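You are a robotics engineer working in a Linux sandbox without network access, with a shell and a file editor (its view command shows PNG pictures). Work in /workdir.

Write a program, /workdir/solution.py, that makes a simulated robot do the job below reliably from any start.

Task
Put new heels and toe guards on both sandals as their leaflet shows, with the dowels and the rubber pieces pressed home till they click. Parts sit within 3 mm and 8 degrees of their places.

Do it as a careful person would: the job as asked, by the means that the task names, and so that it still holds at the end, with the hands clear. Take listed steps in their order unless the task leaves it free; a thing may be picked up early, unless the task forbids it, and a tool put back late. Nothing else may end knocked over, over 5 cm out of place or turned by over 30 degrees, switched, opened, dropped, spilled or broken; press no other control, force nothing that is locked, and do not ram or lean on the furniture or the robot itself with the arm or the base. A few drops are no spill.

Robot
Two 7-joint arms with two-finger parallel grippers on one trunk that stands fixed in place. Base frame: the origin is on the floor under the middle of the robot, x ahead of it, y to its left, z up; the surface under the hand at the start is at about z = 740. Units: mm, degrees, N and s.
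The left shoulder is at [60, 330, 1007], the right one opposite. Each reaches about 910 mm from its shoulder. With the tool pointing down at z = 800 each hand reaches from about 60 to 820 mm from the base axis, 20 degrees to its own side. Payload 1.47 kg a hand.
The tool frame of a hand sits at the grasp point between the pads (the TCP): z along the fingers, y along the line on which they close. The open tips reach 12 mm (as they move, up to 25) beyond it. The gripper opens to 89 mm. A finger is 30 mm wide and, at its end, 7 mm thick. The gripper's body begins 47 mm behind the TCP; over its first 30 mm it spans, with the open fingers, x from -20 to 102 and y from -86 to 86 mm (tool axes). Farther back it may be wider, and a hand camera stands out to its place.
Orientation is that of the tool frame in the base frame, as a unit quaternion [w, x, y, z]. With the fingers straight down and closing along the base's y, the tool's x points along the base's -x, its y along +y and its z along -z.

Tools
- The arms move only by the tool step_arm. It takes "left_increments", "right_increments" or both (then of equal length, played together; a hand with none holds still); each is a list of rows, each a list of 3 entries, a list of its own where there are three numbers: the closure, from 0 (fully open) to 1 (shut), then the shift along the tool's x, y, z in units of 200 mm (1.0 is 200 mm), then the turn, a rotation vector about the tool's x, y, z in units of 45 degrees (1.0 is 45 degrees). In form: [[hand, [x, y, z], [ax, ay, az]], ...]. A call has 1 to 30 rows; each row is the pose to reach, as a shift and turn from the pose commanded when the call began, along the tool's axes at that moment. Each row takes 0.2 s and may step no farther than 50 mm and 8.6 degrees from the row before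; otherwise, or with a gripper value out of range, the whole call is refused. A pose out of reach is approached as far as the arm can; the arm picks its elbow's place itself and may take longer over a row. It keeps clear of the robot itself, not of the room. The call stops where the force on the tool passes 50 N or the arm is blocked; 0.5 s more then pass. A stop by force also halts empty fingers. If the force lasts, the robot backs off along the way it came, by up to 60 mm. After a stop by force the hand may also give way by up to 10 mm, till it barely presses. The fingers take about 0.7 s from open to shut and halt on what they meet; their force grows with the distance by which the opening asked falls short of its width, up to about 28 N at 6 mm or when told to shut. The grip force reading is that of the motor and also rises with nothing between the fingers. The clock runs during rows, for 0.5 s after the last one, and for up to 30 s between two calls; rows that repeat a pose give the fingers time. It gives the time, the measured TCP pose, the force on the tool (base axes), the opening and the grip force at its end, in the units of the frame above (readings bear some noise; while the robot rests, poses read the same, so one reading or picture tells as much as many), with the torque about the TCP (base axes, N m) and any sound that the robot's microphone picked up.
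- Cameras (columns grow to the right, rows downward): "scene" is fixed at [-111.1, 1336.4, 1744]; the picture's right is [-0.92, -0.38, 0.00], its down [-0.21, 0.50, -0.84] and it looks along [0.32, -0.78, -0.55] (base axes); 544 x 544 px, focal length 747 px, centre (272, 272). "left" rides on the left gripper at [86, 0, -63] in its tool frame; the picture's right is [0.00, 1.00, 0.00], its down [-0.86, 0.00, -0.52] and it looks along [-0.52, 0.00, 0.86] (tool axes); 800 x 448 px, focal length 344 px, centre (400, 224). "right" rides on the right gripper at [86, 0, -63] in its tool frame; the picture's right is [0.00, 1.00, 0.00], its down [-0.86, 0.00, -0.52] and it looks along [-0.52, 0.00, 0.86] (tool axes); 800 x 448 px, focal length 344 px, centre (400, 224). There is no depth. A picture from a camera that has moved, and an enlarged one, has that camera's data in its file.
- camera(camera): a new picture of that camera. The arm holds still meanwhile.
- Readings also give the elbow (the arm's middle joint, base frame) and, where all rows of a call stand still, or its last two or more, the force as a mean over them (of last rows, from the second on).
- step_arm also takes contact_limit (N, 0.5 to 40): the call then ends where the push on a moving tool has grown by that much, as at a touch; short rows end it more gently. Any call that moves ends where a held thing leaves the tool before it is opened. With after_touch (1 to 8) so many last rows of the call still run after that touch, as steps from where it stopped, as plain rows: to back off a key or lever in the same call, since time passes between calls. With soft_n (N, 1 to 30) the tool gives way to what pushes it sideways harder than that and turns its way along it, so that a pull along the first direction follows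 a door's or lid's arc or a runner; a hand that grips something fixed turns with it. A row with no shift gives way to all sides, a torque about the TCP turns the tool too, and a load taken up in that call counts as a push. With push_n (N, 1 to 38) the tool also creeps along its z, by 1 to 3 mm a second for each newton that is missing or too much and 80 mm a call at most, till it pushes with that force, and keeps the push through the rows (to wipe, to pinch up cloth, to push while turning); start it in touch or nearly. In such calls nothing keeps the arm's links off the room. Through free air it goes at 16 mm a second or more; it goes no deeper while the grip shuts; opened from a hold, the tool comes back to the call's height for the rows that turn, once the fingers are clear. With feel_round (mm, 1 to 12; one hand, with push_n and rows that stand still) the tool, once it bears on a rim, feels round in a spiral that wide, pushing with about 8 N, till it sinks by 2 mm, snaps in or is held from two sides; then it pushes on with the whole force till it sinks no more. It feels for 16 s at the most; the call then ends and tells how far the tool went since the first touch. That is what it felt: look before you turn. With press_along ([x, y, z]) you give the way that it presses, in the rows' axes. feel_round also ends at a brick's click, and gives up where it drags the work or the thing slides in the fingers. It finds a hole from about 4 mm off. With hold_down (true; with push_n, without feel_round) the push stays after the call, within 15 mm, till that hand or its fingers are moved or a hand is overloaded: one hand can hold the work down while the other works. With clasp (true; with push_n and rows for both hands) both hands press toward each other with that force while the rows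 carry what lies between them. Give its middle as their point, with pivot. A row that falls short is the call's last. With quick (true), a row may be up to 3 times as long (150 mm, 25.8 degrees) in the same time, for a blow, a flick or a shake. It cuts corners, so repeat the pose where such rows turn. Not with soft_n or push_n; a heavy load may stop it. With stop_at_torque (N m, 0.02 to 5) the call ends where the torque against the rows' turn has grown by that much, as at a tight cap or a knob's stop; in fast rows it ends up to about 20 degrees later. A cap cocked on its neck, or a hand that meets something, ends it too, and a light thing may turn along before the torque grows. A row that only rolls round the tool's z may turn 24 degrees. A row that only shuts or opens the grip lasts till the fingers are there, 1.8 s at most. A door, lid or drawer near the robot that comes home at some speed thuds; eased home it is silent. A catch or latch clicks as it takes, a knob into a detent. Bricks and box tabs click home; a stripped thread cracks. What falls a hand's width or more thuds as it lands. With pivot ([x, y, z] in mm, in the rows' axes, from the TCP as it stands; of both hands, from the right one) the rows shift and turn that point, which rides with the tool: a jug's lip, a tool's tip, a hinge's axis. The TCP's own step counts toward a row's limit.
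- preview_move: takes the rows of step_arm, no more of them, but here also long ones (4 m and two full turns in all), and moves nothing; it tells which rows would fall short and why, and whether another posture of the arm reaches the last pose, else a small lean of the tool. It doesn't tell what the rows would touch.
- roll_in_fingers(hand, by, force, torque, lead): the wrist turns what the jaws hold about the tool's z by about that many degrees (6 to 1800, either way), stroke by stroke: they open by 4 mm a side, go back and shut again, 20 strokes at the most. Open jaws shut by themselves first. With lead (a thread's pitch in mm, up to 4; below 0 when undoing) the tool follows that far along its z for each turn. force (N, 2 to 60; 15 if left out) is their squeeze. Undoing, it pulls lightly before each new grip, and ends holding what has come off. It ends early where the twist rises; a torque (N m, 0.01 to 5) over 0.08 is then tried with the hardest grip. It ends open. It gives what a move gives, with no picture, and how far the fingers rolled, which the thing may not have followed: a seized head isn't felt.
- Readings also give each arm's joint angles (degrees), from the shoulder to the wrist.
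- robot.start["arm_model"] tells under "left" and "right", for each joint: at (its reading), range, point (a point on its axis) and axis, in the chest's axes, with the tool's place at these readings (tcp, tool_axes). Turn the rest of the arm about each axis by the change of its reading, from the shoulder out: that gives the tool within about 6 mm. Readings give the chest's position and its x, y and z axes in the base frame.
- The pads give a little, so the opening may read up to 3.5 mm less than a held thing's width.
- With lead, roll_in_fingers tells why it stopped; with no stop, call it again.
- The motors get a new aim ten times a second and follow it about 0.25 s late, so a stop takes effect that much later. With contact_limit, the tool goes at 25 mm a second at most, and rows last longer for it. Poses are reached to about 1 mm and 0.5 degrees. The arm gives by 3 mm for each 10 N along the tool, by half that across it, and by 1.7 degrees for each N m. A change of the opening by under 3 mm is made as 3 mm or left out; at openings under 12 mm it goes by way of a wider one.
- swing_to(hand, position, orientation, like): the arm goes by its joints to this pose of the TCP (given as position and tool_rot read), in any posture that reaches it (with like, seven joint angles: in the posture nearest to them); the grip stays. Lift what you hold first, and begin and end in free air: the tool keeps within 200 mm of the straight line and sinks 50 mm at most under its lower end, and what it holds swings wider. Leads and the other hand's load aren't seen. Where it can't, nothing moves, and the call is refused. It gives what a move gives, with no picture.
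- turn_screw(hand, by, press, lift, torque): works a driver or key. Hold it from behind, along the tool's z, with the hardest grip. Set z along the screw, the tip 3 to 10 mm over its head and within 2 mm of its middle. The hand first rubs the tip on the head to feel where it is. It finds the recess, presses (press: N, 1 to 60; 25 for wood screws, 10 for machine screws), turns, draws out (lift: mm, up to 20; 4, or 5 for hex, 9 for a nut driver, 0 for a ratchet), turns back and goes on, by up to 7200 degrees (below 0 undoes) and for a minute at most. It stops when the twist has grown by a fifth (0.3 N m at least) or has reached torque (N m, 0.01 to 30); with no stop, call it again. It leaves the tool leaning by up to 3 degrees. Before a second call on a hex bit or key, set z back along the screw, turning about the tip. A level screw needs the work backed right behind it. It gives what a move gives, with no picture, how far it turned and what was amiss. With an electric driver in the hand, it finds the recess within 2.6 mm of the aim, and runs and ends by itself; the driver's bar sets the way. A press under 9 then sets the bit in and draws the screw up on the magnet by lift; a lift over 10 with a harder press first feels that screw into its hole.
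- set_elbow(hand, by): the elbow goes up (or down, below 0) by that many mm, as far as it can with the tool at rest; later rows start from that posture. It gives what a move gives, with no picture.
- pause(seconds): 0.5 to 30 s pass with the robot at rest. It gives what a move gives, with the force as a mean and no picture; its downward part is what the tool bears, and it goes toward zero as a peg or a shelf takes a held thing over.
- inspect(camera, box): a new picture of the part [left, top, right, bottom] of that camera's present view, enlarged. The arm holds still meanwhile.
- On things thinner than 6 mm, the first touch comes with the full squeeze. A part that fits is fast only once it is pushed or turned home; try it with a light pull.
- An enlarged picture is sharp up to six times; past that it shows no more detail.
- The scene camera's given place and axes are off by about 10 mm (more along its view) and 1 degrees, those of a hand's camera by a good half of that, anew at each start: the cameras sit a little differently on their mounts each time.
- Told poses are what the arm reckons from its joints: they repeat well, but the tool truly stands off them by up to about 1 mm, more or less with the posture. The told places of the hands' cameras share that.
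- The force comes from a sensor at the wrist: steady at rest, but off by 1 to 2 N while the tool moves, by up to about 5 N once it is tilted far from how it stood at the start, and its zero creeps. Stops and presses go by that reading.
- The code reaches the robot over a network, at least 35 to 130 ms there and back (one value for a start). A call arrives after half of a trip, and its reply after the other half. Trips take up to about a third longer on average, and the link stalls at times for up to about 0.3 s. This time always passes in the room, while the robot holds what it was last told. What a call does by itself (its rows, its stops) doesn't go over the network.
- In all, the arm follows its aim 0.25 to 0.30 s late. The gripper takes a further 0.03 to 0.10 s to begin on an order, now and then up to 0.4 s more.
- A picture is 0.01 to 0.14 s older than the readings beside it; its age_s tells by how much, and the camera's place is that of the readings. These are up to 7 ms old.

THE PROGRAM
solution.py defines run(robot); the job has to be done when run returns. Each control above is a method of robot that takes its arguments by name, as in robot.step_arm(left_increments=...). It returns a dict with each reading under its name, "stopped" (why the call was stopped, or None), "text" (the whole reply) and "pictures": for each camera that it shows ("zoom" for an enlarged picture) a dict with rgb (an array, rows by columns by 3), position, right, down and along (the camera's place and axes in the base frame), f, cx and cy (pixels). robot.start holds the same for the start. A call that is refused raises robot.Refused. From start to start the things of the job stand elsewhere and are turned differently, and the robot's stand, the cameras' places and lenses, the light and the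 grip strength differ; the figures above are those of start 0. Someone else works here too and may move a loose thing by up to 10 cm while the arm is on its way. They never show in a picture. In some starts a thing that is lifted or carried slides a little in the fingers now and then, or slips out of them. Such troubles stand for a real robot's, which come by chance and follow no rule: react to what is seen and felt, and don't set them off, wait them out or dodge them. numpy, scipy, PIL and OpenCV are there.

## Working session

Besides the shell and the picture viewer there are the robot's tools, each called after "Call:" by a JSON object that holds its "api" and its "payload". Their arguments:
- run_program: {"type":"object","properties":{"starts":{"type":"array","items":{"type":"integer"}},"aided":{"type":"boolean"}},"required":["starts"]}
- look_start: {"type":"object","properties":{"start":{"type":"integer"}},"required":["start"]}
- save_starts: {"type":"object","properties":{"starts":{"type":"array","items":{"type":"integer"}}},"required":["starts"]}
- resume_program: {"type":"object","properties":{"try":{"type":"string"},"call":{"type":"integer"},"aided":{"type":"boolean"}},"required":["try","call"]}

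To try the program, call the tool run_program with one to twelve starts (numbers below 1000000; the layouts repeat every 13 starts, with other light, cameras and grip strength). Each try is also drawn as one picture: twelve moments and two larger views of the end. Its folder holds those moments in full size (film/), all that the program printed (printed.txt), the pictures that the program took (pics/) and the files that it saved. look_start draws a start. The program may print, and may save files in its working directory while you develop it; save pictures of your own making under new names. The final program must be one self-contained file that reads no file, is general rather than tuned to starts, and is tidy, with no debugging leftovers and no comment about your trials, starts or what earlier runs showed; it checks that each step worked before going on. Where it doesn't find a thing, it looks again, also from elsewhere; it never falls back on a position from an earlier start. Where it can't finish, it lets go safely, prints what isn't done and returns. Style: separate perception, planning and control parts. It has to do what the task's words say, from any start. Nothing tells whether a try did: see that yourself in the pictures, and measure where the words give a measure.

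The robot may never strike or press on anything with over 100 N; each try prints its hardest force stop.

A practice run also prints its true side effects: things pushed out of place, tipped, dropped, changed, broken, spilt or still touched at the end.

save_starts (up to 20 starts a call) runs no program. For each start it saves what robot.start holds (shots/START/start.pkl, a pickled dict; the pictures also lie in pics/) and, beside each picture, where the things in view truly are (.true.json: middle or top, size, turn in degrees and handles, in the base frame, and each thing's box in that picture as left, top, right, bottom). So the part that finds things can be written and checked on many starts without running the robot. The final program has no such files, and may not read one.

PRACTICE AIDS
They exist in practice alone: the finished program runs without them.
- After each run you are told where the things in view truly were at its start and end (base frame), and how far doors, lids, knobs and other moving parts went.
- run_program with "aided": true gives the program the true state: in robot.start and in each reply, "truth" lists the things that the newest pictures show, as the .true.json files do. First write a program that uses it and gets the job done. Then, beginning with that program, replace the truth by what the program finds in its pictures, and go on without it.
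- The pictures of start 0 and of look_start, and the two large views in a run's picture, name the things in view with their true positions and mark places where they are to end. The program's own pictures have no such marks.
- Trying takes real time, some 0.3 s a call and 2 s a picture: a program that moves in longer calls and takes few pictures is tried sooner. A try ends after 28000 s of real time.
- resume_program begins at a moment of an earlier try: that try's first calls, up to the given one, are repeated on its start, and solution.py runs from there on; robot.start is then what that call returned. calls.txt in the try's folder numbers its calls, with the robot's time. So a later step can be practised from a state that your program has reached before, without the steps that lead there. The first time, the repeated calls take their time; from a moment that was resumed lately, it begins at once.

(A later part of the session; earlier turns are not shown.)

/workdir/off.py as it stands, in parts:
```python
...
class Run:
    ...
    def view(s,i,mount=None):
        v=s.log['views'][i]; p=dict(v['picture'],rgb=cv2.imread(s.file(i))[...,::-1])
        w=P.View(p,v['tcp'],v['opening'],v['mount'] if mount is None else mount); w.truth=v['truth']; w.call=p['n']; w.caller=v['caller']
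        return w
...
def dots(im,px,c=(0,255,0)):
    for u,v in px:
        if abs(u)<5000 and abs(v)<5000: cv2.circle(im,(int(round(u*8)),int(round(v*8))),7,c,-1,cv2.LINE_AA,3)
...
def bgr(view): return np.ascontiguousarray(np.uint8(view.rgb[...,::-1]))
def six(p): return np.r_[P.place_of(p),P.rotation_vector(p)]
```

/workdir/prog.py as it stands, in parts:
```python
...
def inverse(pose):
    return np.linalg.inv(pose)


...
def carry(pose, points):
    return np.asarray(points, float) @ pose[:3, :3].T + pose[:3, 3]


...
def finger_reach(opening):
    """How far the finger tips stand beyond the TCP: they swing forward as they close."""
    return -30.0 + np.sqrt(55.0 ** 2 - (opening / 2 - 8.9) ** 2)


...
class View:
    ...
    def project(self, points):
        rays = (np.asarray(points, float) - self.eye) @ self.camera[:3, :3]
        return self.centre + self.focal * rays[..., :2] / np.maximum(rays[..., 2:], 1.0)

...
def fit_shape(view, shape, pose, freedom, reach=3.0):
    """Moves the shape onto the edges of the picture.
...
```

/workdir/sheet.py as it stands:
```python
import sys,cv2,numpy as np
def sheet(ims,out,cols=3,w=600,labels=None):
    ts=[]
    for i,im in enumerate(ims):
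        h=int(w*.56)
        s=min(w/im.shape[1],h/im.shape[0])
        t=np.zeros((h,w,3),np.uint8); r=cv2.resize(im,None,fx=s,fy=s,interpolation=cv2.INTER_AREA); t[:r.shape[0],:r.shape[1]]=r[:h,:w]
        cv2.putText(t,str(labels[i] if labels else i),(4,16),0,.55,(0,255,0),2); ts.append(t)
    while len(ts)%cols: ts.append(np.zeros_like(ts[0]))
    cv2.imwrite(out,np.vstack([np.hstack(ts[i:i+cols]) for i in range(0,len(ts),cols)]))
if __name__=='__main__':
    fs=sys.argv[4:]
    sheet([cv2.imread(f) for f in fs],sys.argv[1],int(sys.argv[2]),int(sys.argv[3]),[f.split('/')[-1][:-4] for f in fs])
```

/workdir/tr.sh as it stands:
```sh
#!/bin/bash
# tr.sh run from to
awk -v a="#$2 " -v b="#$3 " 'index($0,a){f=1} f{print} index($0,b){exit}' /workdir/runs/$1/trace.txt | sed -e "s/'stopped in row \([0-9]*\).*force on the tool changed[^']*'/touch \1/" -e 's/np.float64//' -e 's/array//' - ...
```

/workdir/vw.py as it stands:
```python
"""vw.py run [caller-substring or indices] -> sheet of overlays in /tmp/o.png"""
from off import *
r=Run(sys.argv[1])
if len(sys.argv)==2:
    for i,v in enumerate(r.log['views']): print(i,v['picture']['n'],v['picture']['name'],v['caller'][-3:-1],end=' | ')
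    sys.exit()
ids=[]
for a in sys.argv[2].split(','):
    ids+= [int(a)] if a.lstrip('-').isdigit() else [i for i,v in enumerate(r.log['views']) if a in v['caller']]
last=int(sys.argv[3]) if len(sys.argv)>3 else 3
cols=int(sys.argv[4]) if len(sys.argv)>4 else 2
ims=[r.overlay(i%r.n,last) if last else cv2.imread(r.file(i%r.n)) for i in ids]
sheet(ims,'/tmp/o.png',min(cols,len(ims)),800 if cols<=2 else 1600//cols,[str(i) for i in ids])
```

```bash
cd /workdir && n=$(grep -B1 "left the fingers" runs/015_start6/trace.txt | head -1 | sed 's/.*#\([0-9]*\) .*/\1/'); ./tr.sh 015_start6 $((n-6)) $((n+14)) 190; python3 vw.py 015_start6 | tr '|' '\n' | awk -v n=$n '$2>n-8 && $2<n+25'
```

```text
#140 l 22 344.6 [310.6, 53.4, 833.1] F [-0.3, -0.2, 0.1] w 72.0 j7 117.6 
#141 camera
SIGHT heel lift [309.25, 53.71, 739.84, 0.0, 0.0, 161.47] 0.94 [0.05999999865889549, 0.15000000596046448, -0.019999999552965164]
#142 l 1 345.6 [310.6, 53.4, 833.2] F [-0.1, -0.5, 0.0] w 72.0 j7 117.1 
#143 l 15 349.1 [310.9, 53.0, 762.9] F [0.0, -0.3, 0.0] w 72.0 j7 123.7 
#144 l 1 350.7 [310.9, 53.0, 763.0] F [-0.2, -0.5, 0.1] w 55.6 j7 123.7 
#145 l 3 351.9 [311.0, 53.1, 788.1] F [0.4, -0.5, 0.0] w 55.6 j7 120.7 
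#146 l 22 353.6 [312.3, 51.9, 939.9] F [0.5, -0.3, -0.2] w 0.0 j7 110.0 ['heard: thud', 'stopped in row 6 (left hand): the held thing left the tool; the commanded pose is now the measured on
TROUBLE it left the fingers
#147 l 4 355.0 [312.3, 52.0, 980.0] F [-0.1, -0.5, -0.3] w 0.0 j7 109.6 
#148 l 22 360.8 [375.8, -43.5, 1016.9] F [-0.4, 0.1, 0.6] w 88.8 j7 -34.2 
#149 l 20 365.4 [421.1, -109.8, 1041.6] F [-0.6, 0.1, 0.4] w 88.8 j7 -124.0 
#150 camera
#151 l 22 370.4 [424.9, -34.6, 987.9] F [0.3, -0.8, 0.4] w 88.8 j7 11.6 
#152 l 23 375.6 [429.4, 28.5, 941.4] F [1.5, -0.7, 0.5] w 88.8 j7 139.0 
#153 camera
STOCK heel lift [([302.1, 149.7, -56.9], 0.9), ([279.9, 37.4, -97.2], 0.82)] 0
STOCK heel block [([510.2, 54.5, 5.1], 0.89), ([421.8, 49.4, -31.5], 0.88)] 0
STOCK heel tip [] 2
STOCK toe guard [] 2
PLAN heel lift 60.0 left [279.89, 37.4, 739.84, -0.0, -0.0, -97.24] (([0., 0., 0.]), (0.07743242499312349)) 1.5 False
#154 l 15 381.6 [279.1, 35.1, 833.9] F [-0.1, 0.1, 0.3] w 68.8 j7 138.6 
#155 camera
SIGHT heel lift [280.2, 37.12, 739.84, -0.0, -0.0, -97.3] 0.67 [0.05000000074505806, 0.12999999523162842, 0.10999999940395355]
#156 l 1 382.6 [279.5, 33.7, 834.1] F [-0.1, -0.2, 0.1] w 68.8 j7 138.6 
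#157 l 15 386.2 [280.1, 33.4, 764.0] F [-0.2, -0.4, 0.0] w 68.8 j7 132.3 
#158 l 1 387.8 [280.0, 33.6, 763.9] F [-0.3, -0.1, 0.3] w 52.8 j7 132.2 
#159 l 3 389.0 [279.4, 34.1, 788.9] F [-0.1, -0.7, -0.1] w 52.8 j7 135.2 
#160 l 22 394.0 [352.2, -6.6, 940.1] F [-0.2, -0.3, 0.1] w 52.8 j7 6.1 
 50 141 left ['fit', 'take'] 
 51 150 left ['run', 'fit'] 
 52 153 left ['survey_side', 'look_down'] 
 53 155 left ['fit', 'take'] 
 54 162 left ['set_on', 'enter'] 
```

```bash
cd /workdir && python3 vw.py 015_start6 51,52,53,54 1 2; python3 - <<'E'
import sys; sys.path.insert(0,'/workdir')
from off import *
r=Run('015_start6')
for i in (50,52,53,54,55): print(i,[(t['centre'],t['yaw'],t['tilt']) for t in r.log['views'][i]['truth'] if t['name']=='heel lift'])
E
```

```text
50 [([311.0, 53.0, 744.0], 71.0, 0), ([302.0, 151.0, 744.0], -147.0, 0)]
52 [([281.0, 39.0, 744.0], -7.0, 180), ([302.0, 151.0, 744.0], -147.0, 0)]
53 [([281.0, 39.0, 744.0], -7.0, 180), ([302.0, 151.0, 744.0], -147.0, 0)]
54 [([417.0, -49.0, 901.0], 91.0, 175), ([302.0, 151.0, 744.0], -147.0, 0)]
55 [([372.0, -49.0, 819.0], 89.0, 180), ([302.0, 151.0, 744.0], -147.0, 0)]
```

View /tmp/o.png

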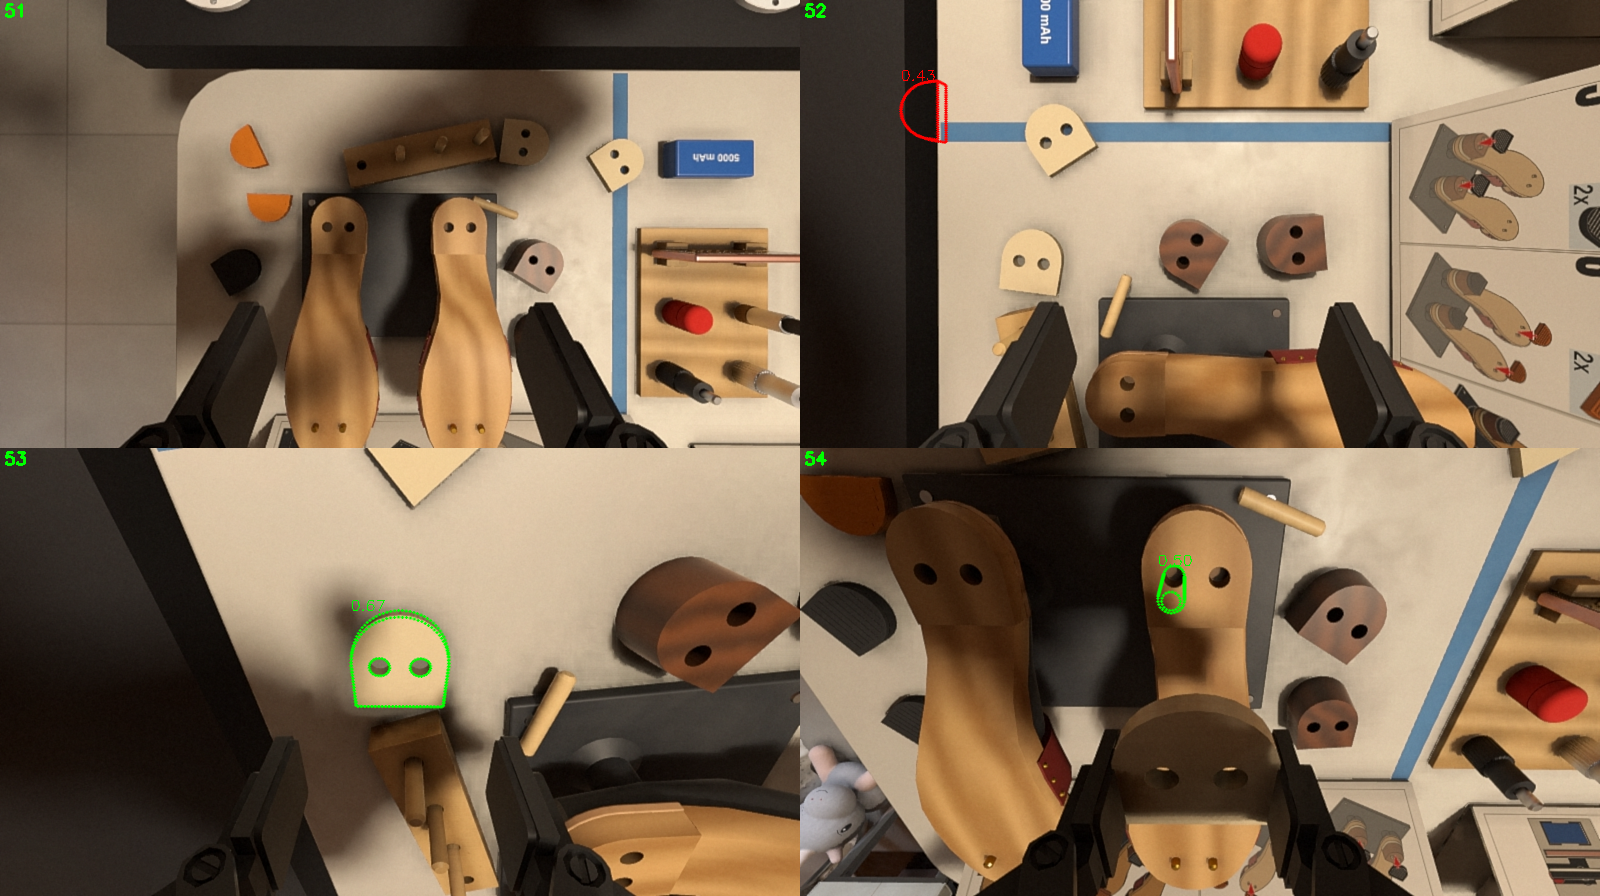

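```bash
cd /workdir && cat > t10.py <<'E'
from off import *
import re
K={k.name:k for k in (P.DOWEL,)+P.FLAT_KINDS}
def held_views(d):
    r=Run(d); txt=open(r.d+'/trace.txt').read().split('\n'); kind=None; at={}
    for l in txt:
        m=re.match(r'PLAN ([a-z ]+?) -?\d',l)
        if m: kind=K[m.group(1)]
        m=re.match(r'   #(\d+) camera',l)
        if m: at[int(m.group(1))]=kind
    for i,v in enumerate(r.log['views']):
        if 'enter' in v['caller'] or 'set_on' in v['caller']:
            k=at[v['picture']['n']]; f=[f for f in r.log['fits'] if f['view']==i][0]
            yield r,i,k,f['start']
if __name__=='__main__':
  for d in sys.argv[1:]:
    for r,i,k,start in held_views(d):
        c=P.carry(start,k.shape.middle); T=[t for t in r.log['views'][i]['truth'] if t['name']==k.name]
        if not T: print(d,i,k.name,'none'); continue
        t=min(T,key=lambda t:np.linalg.norm(t['centre']-c)); e=t['centre']-c
        if np.linalg.norm(e)>1.9 or 1<t['tilt']<179: print(d,i,k.name,e.round(1),'tilt',t['tilt'])
E
python3 t10.py 015_start{1,2,3,4,5,6}; ./tr.sh 015_start6 159 168
```

```text
015_start2 47 heel tip [-1.1 -1.4  3.4] tilt 3
015_start3 22 dowel [-0.4 -0.7  2.2] tilt 1
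015_start3 23 dowel [-0.6 -1.1  1.7] tilt 2
015_start4 55 heel block [-0.9 -0.2 -2.3] tilt 1
015_start4 61 heel tip [-0.5 -0.2  0.2] tilt 2
015_start4 62 heel tip [-1.  -0.1  0.6] tilt 2
015_start5 38 heel block [-1.4 -0.7 -2.8] tilt 0
015_start6 54 heel lift [-6.5  0.4 13.4] tilt 175
015_start6 65 heel block [-0.9 -1.1 -4.7] tilt 1
015_start6 72 heel tip [ 0.4 -1.7  1.3] tilt 1
015_start6 73 heel tip [-0.6 -1.8  1.7] tilt 2
015_start6 74 heel tip [-0.7 -2.8  2.1] tilt 2
015_start6 75 heel tip [-0.5 -2.5  2.8] tilt 2
015_start6 76 heel tip [-0.6 -2.8  2.2] tilt 2
#159 l 3 389.0 [279.4, 34.1, 788.9] F [-0.1, -0.7, -0.1] w 52.8 j7 135.2 
#160 l 22 394.0 [352.2, -6.6, 940.1] F [-0.2, -0.3, 0.1] w 52.8 j7 6.1 
#161 l 24 399.4 [428.5, -49.1, 907.7] F [-0.1, -0.5, 0.1] w 52.4 j7 -140.5 
#162 camera
INHAND [0.2, 0.28, 0.65, -1.11, -4.23, 2.36] 0.37 [-2.36, -0.5, 8.74, -0.96, 1.59, -1.29] 0.55
TOPS [[-2.78, 8.04, 43.86], [-3.47, -9.23, 43.83]] [0.37, 0.5]
HELD [-2.36, -0.5, 8.74, -0.96, 1.59, -1.29] 0.55 TARGET [-3.13, -0.59, 0.0, 0.0, 0.0, -2.3] 0.37
#163 l 7 402.4 [385.2, -48.8, 886.2] F [0.6, -0.6, 0.2] w 52.4 j7 -131.9 
GOAL [385.19, -49.52, 830.32, -2.63, 178.13, 1.39] entry z 874.32
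#164 l 7 404.4 [385.7, -49.6, 866.6] F [0.2, -0.6, 0.3] w 52.4 j7 -132.7 
#165 l 13 407.5 [385.5, -50.2, 837.9] F [0.4, -1.9, 1.1] w 52.4 j7 -134.9 [touch 13]
#166 l 1 408.3 [385.7, -50.2, 838.0] F [0.6, -1.5, 3.8] w 52.4 j7 -135.4 
#167 l 1 409.1 [385.8, -50.1, 837.8] F [0.3, -1.2, 6.5] w 52.4 j7 -135.6 
#168 l 1 409.9 [385.4, -50.6, 837.6] F [-0.2, -1.2, 9.6] w 52.4 j7 -134.6 
```

```bash
cd /workdir && cat > t11.py <<'E'
from t10 import *
from collections import defaultdict
R=defaultdict(list)
for d in ['014_start0']+[f'015_start{s}' for s in range(1,7)]:
    seen=set()
    for r,i,k,start in held_views(d):
        if i-1 in seen: seen.add(i); continue
        seen.add(i)
        c=P.carry(start,k.shape.middle); T=[t for t in r.log['views'][i]['truth'] if t['name']==k.name]
        t=min(T,key=lambda t:np.linalg.norm(t['centre']-c)); e=t['centre']-c
        if np.linalg.norm(e)>2.5: continue
        v=r.view(i); f=P.fit_shape(v,k.shape,start,(3,3,3,1,1,3),reach=2.5); f=P.fit_shape(v,k.shape,f.pose,(3,3,3,1,1,3),reach=1.5)
        Rt=v.tool[:3,:3].T
        R[k.name].append(np.r_[Rt@e,Rt@(P.carry(f.pose,k.shape.middle)-c),f.support])
for k,a in R.items(): a=np.array(a); print(k,len(a),'truth',a[:,:3].mean(0),'fit',np.median(a[:,3:6],0),'sd',a[:,3:6].std(0),'sup',a[:,6].mean().round(2))
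E
python3 t11.py
```

```text
dowel 22 truth [-0.12 -0.19  0.02] fit [-1.24 -0.25  1.5 ] sd [1.2  0.31 1.11] sup 0.82
heel lift 13 truth [-0.08  0.15  0.09] fit [ 0.08  0.05 -0.05] sd [0.29 0.48 0.14] sup 0.85
heel block 12 truth [-0.22 -0.22  0.13] fit [ 0.19 -0.38 -0.02] sd [0.28 0.54 0.6 ] sup 0.89
heel tip 11 truth [-0.01  0.24 -0.21] fit [-2.85 -0.17  2.34] sd [1.   0.58 0.8 ] sup 0.76
toe guard 8 truth [ 0.02 -0.12 -0.48] fit [-1.94  0.03  1.59] sd [0.38 0.43 0.39] sup 0.82
```

```bash
cd /workdir && cat > t12.py <<'E'
from off import *
# finger tip inner corner pixels at full opening vs prediction
ims=[]
for d in ['014_start0','015_start1','015_start3','015_start5']:
    r=Run(d)
    for i in (7,14):
        v=r.view(i); o=v.opening; tip=P.finger_reach(o)
        pts=np.array([(15,s*(o/2+k),tip) for s in (-1,1) for k in (0,7)])
        px=v.project(P.carry(v.tool,pts))
        im=np.uint8(255*(bgr(v)/255.)**.5); big=cv2.resize(im,None,fx=5,fy=5,interpolation=cv2.INTER_CUBIC); dots(big,px*5+2,(0,0,255))
        t=[]
        for p in (px[0],px[2]):
            c=(p*5).astype(int); t.append(big[c[1]-70:c[1]+110,c[0]-100:c[0]+100])
        ims.append(np.hstack(t)); print(d,r.log['views'][i]['picture']['name'],v.focal,v.centre,six(P.inverse(P.MOUNT)@r.log['views'][i]['mount']))
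cv2.imwrite('/tmp/o.png',np.vstack([np.hstack(ims[k:k+2]) for k in range(0,8,2)]))
E
python3 t12.py
```

```text
014_start0 right 344.1 [399.5 223.5] [-1.08 -0.74  2.33  0.09 -0.05 -0.2 ]
014_start0 left 344.1 [399.5 223.5] [-0.71 -1.67  6.42  0.    0.68 -0.15]
015_start1 right 344.1 [399.5 223.5] [  1.55  -2.98 -13.63  -0.28   0.14  -0.56]
015_start1 left 344.1 [399.5 223.5] [-0.54  3.99  3.81  0.16 -0.17  0.29]
015_start3 right 344.1 [399.5 223.5] [-4.83  4.67 -0.32 -0.53 -0.12 -0.36]
015_start3 left 344.1 [399.5 223.5] [ 1.52  3.55  6.37  0.44 -0.23  0.27]
015_start5 right 344.1 [399.5 223.5] [ 6.5  -0.41  3.26  0.09  0.31  0.48]
015_start5 left 344.1 [399.5 223.5] [-1.97  1.4  -1.43 -0.09  0.28  0.44]
```

View /tmp/o.png

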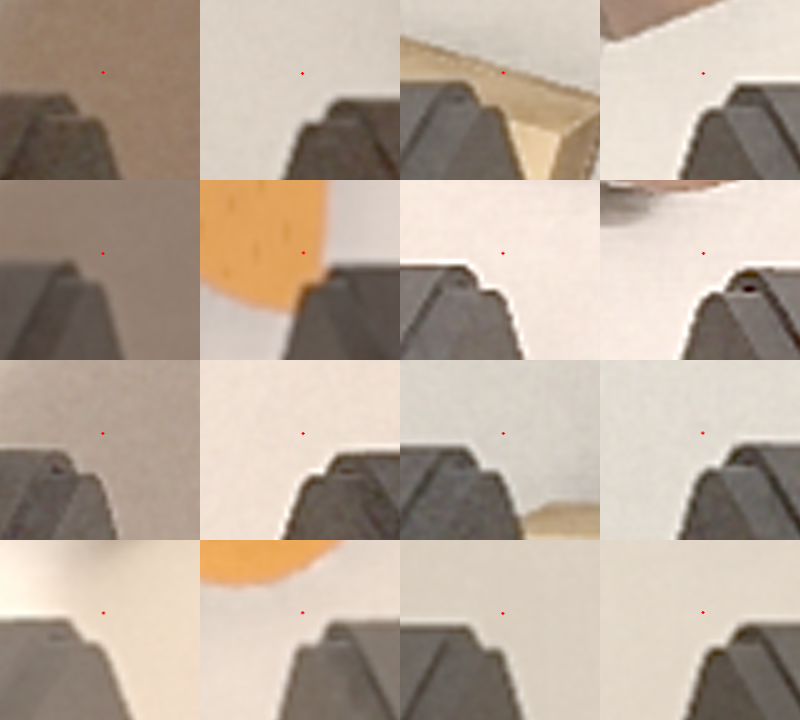

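```bash
cd /workdir; ls; wc -l src/*.py devtail.py; cat build.py; cat src/a_geometry.py
```

```text
__pycache__
build.py
cal.pkl
calL.npy
calR.npy
devtail.py
ex
nt.sh
off.py
old
pics
prog.py
rows.pkl
runs
sheet.py
shots
solution.py
src
start0
surv.pkl
t.py
t10.py
t11.py
t12.py
t2.py
t3.py
t4.py
t5.py
t6.py
t7.py
t8.py
t9.py
tr.sh
vw.py
  329 src/a_geometry.py
  377 src/b_perception.py
  241 src/c_planning.py
  162 src/d_control.py
  289 src/e_job.py
   77 devtail.py
 1475 total
import sys,glob
parts=sorted(glob.glob('/workdir/src/[a-z]_*.py'))
text=''.join(open(p).read().rstrip('\n')+'\n\n' for p in parts).rstrip('\n')+'\n'
open('/workdir/prog.py','w').write(text)
if len(sys.argv)>1:
    text+='\n\n'+open('/workdir/devtail.py').read()
    for extra in sys.argv[2:]: text+='\n\n'+open(extra).read()
open('/workdir/solution.py','w').write(text)
print(len(text.splitlines()),'lines')
"""Fits new heels and toe guards to the two sandals on the cobbler's stand.

The leaflet's order is kept: dowels, heel lifts, heel blocks, heel tips, toe guards.
Units are mm, degrees, N and s; a pose is a 4 x 4 matrix.
"""
from collections import namedtuple
from copy import copy
from functools import lru_cache
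from itertools import product

import cv2
import numpy as np
from scipy import fft, ndimage
from scipy.optimize import least_squares
from scipy.spatial import ConvexHull
from scipy.spatial.transform import Rotation


class Trouble(Exception):
    """A step did not work out; it may be tried again."""


class Slipped(Trouble):
    """The thing in the hand has left it."""


# =============================================================================
# Geometry
# =============================================================================

DOWN = np.diag([-1.0, 1.0, -1.0, 1.0])


def shift(x=0.0, y=0.0, z=0.0):
    pose = np.eye(4)
    pose[:3, 3] = x, y, z
    return pose


def turn(x=0.0, y=0.0, z=0.0):
    """The pose that turns by a rotation vector."""
    pose = np.eye(4)
    pose[:3, :3] = Rotation.from_rotvec([x, y, z], degrees=True).as_matrix()
    return pose


def offset(six):
    return shift(*six[:3]) @ turn(*six[3:])


def inverse(pose):
    return np.linalg.inv(pose)


def place_of(pose):
    return pose[:3, 3].copy()


def placed_at(pose, position):
    moved = pose.copy()
    moved[:3, 3] = position
    return moved


def rotation_vector(pose):
    return Rotation.from_matrix(pose[:3, :3]).as_rotvec(degrees=True)


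def yaw_of(pose):
    return np.degrees(np.arctan2(pose[1, 0], pose[0, 0]))


def angle_between(a, b):
    return np.degrees(np.arctan2(np.linalg.norm(np.cross(a, b)), np.dot(a, b)))


def swing(a, b):
    """The rotation vector that takes direction a to direction b by the shortest way."""
    axis = np.cross(a, b)
    return axis / max(np.linalg.norm(axis), 1e-9) * angle_between(a, b)


def wrap(angle):
    return (angle + 180.0) % 360.0 - 180.0


def carry(pose, points):
    return np.asarray(points, float) @ pose[:3, :3].T + pose[:3, 3]


def gap(a, b):
    """The level distance between two poses."""
    return float(np.linalg.norm(a[:2, 3] - b[:2, 3]))


def circle(radius, x=0.0, y=0.0, count=24):
    angles = np.arange(count) * 2 * np.pi / count
    return np.c_[x + radius * np.cos(angles), y + radius * np.sin(angles)]


def rectangle(x0, x1, y0, y1):
    return np.array([(x0, y0), (x1, y0), (x1, y1), (x0, y1)], float)


def at_height(outline, z):
    return np.c_[outline, np.full(len(outline), float(z))]


def box(x0, x1, y0, y1, z0, z1):
    outline = rectangle(x0, x1, y0, y1)
    return np.vstack([at_height(outline, z0), at_height(outline, z1)])


def along_line(corners, spacing, closed=True):
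    """Evenly spread points on a polygon, and its direction at each."""
    path = np.vstack([corners, corners[:1]]) if closed else np.asarray(corners, float)
    sides = np.diff(path, axis=0)
    lengths = np.linalg.norm(sides, axis=1)
    ends = np.cumsum(lengths)
    count = max(int(round(ends[-1] / spacing)), 2)
    way = (np.arange(count) + 0.5) * ends[-1] / count
    side = np.searchsorted(ends, way)
    directions = sides[side] / lengths[side, None]
    return path[side + 1] - directions * (ends[side] - way)[:, None], directions


def prism(outline, bottom, top):
    return np.vstack([at_height(outline, bottom), np.c_[outline, np.broadcast_to(top, len(outline))]])


def skin(corners, spacing):
    """Points spread over the surface of a convex body."""
    points = []
    for a, b, c in corners[ConvexHull(corners).simplices]:
        n = int(max(np.linalg.norm(b - a), np.linalg.norm(c - a), np.linalg.norm(c - b)) / spacing) + 1
        points += [a + (i * (b - a) + j * (c - a)) / n for i in range(n + 1) for j in range(n + 1 - i)]
    points = np.array(points)
    return points[np.unique(np.floor(points / (0.6 * spacing)), axis=0, return_index=True)[1]]


class Solid:
    """A convex body that the hand has to keep clear of and that the camera cannot see through."""

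    def __init__(self, corners):
        planes = np.unique(ConvexHull(corners).equations.round(5), axis=0)
        self.normals, self.offsets = planes[:, :3], planes[:, 3]
        self.low, self.high = corners.min(0), corners.max(0)

    def distance(self, points, horizon=20.0):
        """How near the nearest of the points comes; below 0 if it is inside."""
        near = points[np.all((points > self.low - horizon) & (points < self.high + horizon), axis=1)]
        return float((near @ self.normals.T + self.offsets).max(1).min(initial=horizon))

    def hides(self, eye, points):
        rates = (points - eye) @ self.normals.T
        cuts = -(self.normals @ eye + self.offsets) / np.where(rates == 0, 1e-9, rates)
        return np.where(rates < 0, cuts, 0).max(-1) < np.where(rates >= 0, cuts, 0.99).min(-1).clip(max=0.99)


# =============================================================================
# The hand, in the tool's axes
# =============================================================================

FULL_OPENING = 88.8
FINGER_HALF_WIDTH = 15.0
CAMERA_TILT = 31.1
# The camera as it should sit: the picture's right, its down, the line of sight, the place.
MOUNT = np.array([[0.0, -0.8562, -0.5167, 86.0],
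                  [1.0, 0.0, 0.0, 0.0],
                  [0.0, -0.5167, 0.8562, -63.0],
                  [0.0, 0.0, 0.0, 1.0]])


def finger_reach(opening):
    """How far the finger tips stand beyond the TCP: they swing forward as they close."""
    return -30.0 + np.sqrt(55.0 ** 2 - (opening / 2 - 8.9) ** 2)


def finger_boxes(opening):
    """The fingers as boxes (x0, x1, y0, y1, z0, z1)."""
    inner, tip = opening / 2, finger_reach(opening)
    boxes = [(-15, 15, inner, inner + 7, tip - 42, tip), (-12, 12, inner + 5, inner + 14, tip - 55, tip - 8)]
    return boxes + [(x0, x1, -y1, -y0, z0, z1) for x0, x1, y0, y1, z0, z1 in boxes]


@lru_cache(maxsize=None)
def hand_points(opening):
    """Points on the surface of the whole hand."""
    inner, tip = opening / 2, finger_reach(opening)
    link = np.vstack([box(-10, 10, inner + 5, inner + 22, tip - 50, tip - 38),
                      box(-8, 8, 20, min(inner + 52, 87), -75, -56)])
    body = np.vstack([box(-22, 22, -53, 53, -60, -47), box(-37, 37, -53, 53, -150, -140)])
    bodies = [link, link * (1, -1, 1), body, box(-58, -33, -16, 16, -125, -85), box(72, 113, -24, 24, -104, -64),
              box(30, 80, -10, 10, -135, -100), box(-52, 52, -52, 52, -300, -150)]
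    return np.vstack([skin(box(*bounds), 4.0) for bounds in finger_boxes(opening)]
                     + [skin(corners, 9.0) for corners in bodies])


# =============================================================================
# The things of the job
#
# A part's origin lies in its underside, between its two holes; once it is in
# place its x points to the sandal's toe. The stand's origin lies between the
# two heel seats, with the same axes.
# =============================================================================

class Shape:
    """Convex solids, and lines drawn on their faces, as a camera sees them."""

    def __init__(self, solids=(), lines=(), spacing=2.0):
        self.solids = [np.asarray(solid, float) for solid in solids]
        self.spacing = spacing
        self.lines = [(*along_line(corners, spacing * closeness, closed), np.array(normal, float))
                      for corners, normal, closed, closeness in lines]
        self.corners = np.vstack(self.solids or [points for points, _, _ in self.lines])
        self.middle = (self.corners.min(0) + self.corners.max(0)) / 2

    def edges(self, eye):
        """Points on the edges that show from the eye (in the shape's axes), and their directions."""
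        seen = [(points, directions) for points, directions, normal in self.lines
                if np.dot(normal, eye - points[0]) > 0.15 * np.linalg.norm(eye - points[0])]
        for solid in self.solids:
            sight = turn(*swing([0, 0, 1], solid.mean(0) - eye))[:3, :3]
            rays = (solid - eye) @ sight
            rim = cv2.convexHull(np.float32(1000 * rays[:, :2] / rays[:, 2:]), returnPoints=False)
            seen.append(along_line(solid[rim[:, 0]], self.spacing))
        return np.vstack([p for p, _ in seen]), np.vstack([d for _, d in seen])


def face_line(outline, z, facing=1, closed=True, closeness=1.0):
    return at_height(outline, z), (0, 0, facing), closed, closeness


def hole_lines(radius, half_spacing, z, facing=1):
    return [face_line(circle(radius, 0, side * half_spacing), z, facing, closeness=0.75) for side in (-1, 1)]


def heel_outline(scale):
    angles = np.radians(np.linspace(90, 270, 15))
    back = np.c_[-1.7 + 27.3 * np.cos(angles), 26.1 * np.sin(angles)]
    return scale * np.vstack([[(26.1, -25.0), (26.1, 25.0)], back])


def guard_outline(scale):
    half = np.array([(-10.6, 26.0), (2.0, 24.3), (8.0, 22.0), (13.4, 18.2), (17.9, 12.9), (20.9, 6.6)])
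    return scale * np.vstack([half, [(22.0, 0.0)], half[::-1] * (1, -1)])


def slab(under, top, height, hole_radius, hole_y, through):
    lines = [face_line(under, 0, -1), face_line(top, height)] + hole_lines(hole_radius, hole_y, 0, -1)
    return Shape([np.vstack([at_height(under, 0), at_height(top, height)])],
                 lines + (hole_lines(hole_radius, hole_y, height) if through else []))


def rod(profile, y=0.0):
    return np.vstack([at_height(circle(radius, 0, y), z) for z, radius in profile])


@lru_cache(maxsize=None)
def dowel_shape(hidden=0.0):
    """A dowel of which the lowest part is hidden in a hole."""
    foot = [(hidden, 5.0)] if hidden else [(0.0, 3.5), (1.5, 5.0)]
    lines = [face_line(circle(3.5), DOWEL_LENGTH)] + ([] if hidden else [face_line(circle(3.5), 0, -1)])
    return Shape([rod(foot + [(DOWEL_LENGTH - 1.5, 5.0), (DOWEL_LENGTH, 3.5)])], lines, spacing=1.2)


def sandal_solids(y):
    """A sandal on its last, filled out down to the table."""
    sections = [(28, 27, 0), (55, 27, 13), (80, 33, 30), (105, 42, 37), (135, 45, 37), (160, 41, 37), (185, 30, 37),
                (200, 19, 37), (209, 5, 37)]
    solids = [prism(heel_outline(1.05) + (0, y), -SEAT_HEIGHT, 0)]
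    for stretch in (sections[0:2], sections[1:4], sections[3:]):
        rim = np.array([(x, y + side * half, z) for x, half, z in stretch for side in (1, -1)])
        solids.append(prism(rim[:, :2], -SEAT_HEIGHT, rim[:, 2]))
    return solids


TABLE_Z = 740.0
SEAT_HEIGHT = 75.0
SANDAL_Y = (60.0, -60.0)
HOLE_Y = 11.0
PIN_Y, PIN_LENGTH = 12.0, 6.0
DOWEL_LENGTH = 56.0
RACK_FLOOR = 5.0
RACK_SLOTS = (-67.5, -22.5, 22.5, 67.5)
STAND_SOLIDS = ([box(-40, 131, -116, 116, -SEAT_HEIGHT, 8 - SEAT_HEIGHT)]
                + [solid for y in SANDAL_Y for solid in sandal_solids(y)])

# tint: red over green, green over blue and brightness, as logarithms and against the table.
# grip: how high over the underside the finger tips hold it. site: its x and z on the stand.
# entry: how high over its site it meets its hole, dowels or pins.
Kind = namedtuple("Kind", "name shape height tint grip site entry clicks")
DOWEL = Kind("dowel", dowel_shape(), DOWEL_LENGTH, (0.14, 0.27, -0.2), 37.0, (0.0, -12.0), 12.0, True)
LIFT = Kind("heel lift", slab(heel_outline(1.01), heel_outline(1.0), 8.0, 5.5, HOLE_Y, True),
            8.0, (0.04, 0.12, 0.03), 1.5, (0.0, 0.0), 44.0, False)
BLOCK = Kind("heel block", slab(heel_outline(1.0), heel_outline(0.895), 30.0, 5.5, HOLE_Y, True),
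             30.0, (0.26, 0.13, -0.65), 11.0, (0.0, 8.0), 36.0, False)
TIP = Kind("heel tip", slab(heel_outline(0.895), heel_outline(0.89), 10.0, 5.25, HOLE_Y, False),
           10.0, (0.0, -0.04, -1.25), 2.5, (0.0, 38.0), 6.0, True)
GUARD = Kind("toe guard", slab(guard_outline(1.0), guard_outline(1.0), 10.0, 3.25, PIN_Y, False),
             10.0, (0.49, 0.93, -0.58), 2.5, (174.0, 37.5), PIN_LENGTH, True)
RACK = Kind("dowel block", Shape([box(-85, 85, -22, 22, 0, 22)], [face_line(rectangle(-85, 85, -22, 22), 22)]),
            22.0, DOWEL.tint, None, None, None, False)
FLAT_KINDS = (LIFT, BLOCK, TIP, GUARD)

HOLE = Shape(lines=[face_line(circle(5.25), 0)], spacing=0.8)
HOLE_PLACES = np.array([(0.0, y + side * HOLE_Y, 0.0) for y in SANDAL_Y for side in (1, -1)])
HOLES = Shape(lines=[face_line(circle(5.25, 0, y), 0) for _, y, _ in HOLE_PLACES], spacing=1.5)
SEAT = Shape(lines=hole_lines(5.25, HOLE_Y, 0) + [face_line(heel_outline(1.015)[1:], 0, closed=False)])
PINS = Shape([rod([(0, 3.0), (PIN_LENGTH - 1, 3.0), (PIN_LENGTH, 2.0)], y) for y in (PIN_Y, -PIN_Y)],
             hole_lines(2.0, PIN_Y, PIN_LENGTH), spacing=0.8)
LEAFLET = Shape(lines=[(np.array([(141, 210, 265), (0, 210, 0), (0, -210, 0), (141, -210, 265)], float),
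                        (-0.88, 0, 0.47), False, 1.0)], spacing=6.0)
LEAFLET_SOLID = np.array([(x, y, z) for x, z in ((-4, 0), (137, 268), (195, 0)) for y in (-214, 214)], float)


class Part:
    """A thing of the job and where it is believed to be."""

    def __init__(self, kind, pose):
        self.kind, self.pose = kind, pose

    @property
    def middle(self):
        return carry(self.pose, self.kind.shape.middle)

    @property
    def solid(self):
        return Solid(carry(self.pose, self.kind.shape.corners))
```

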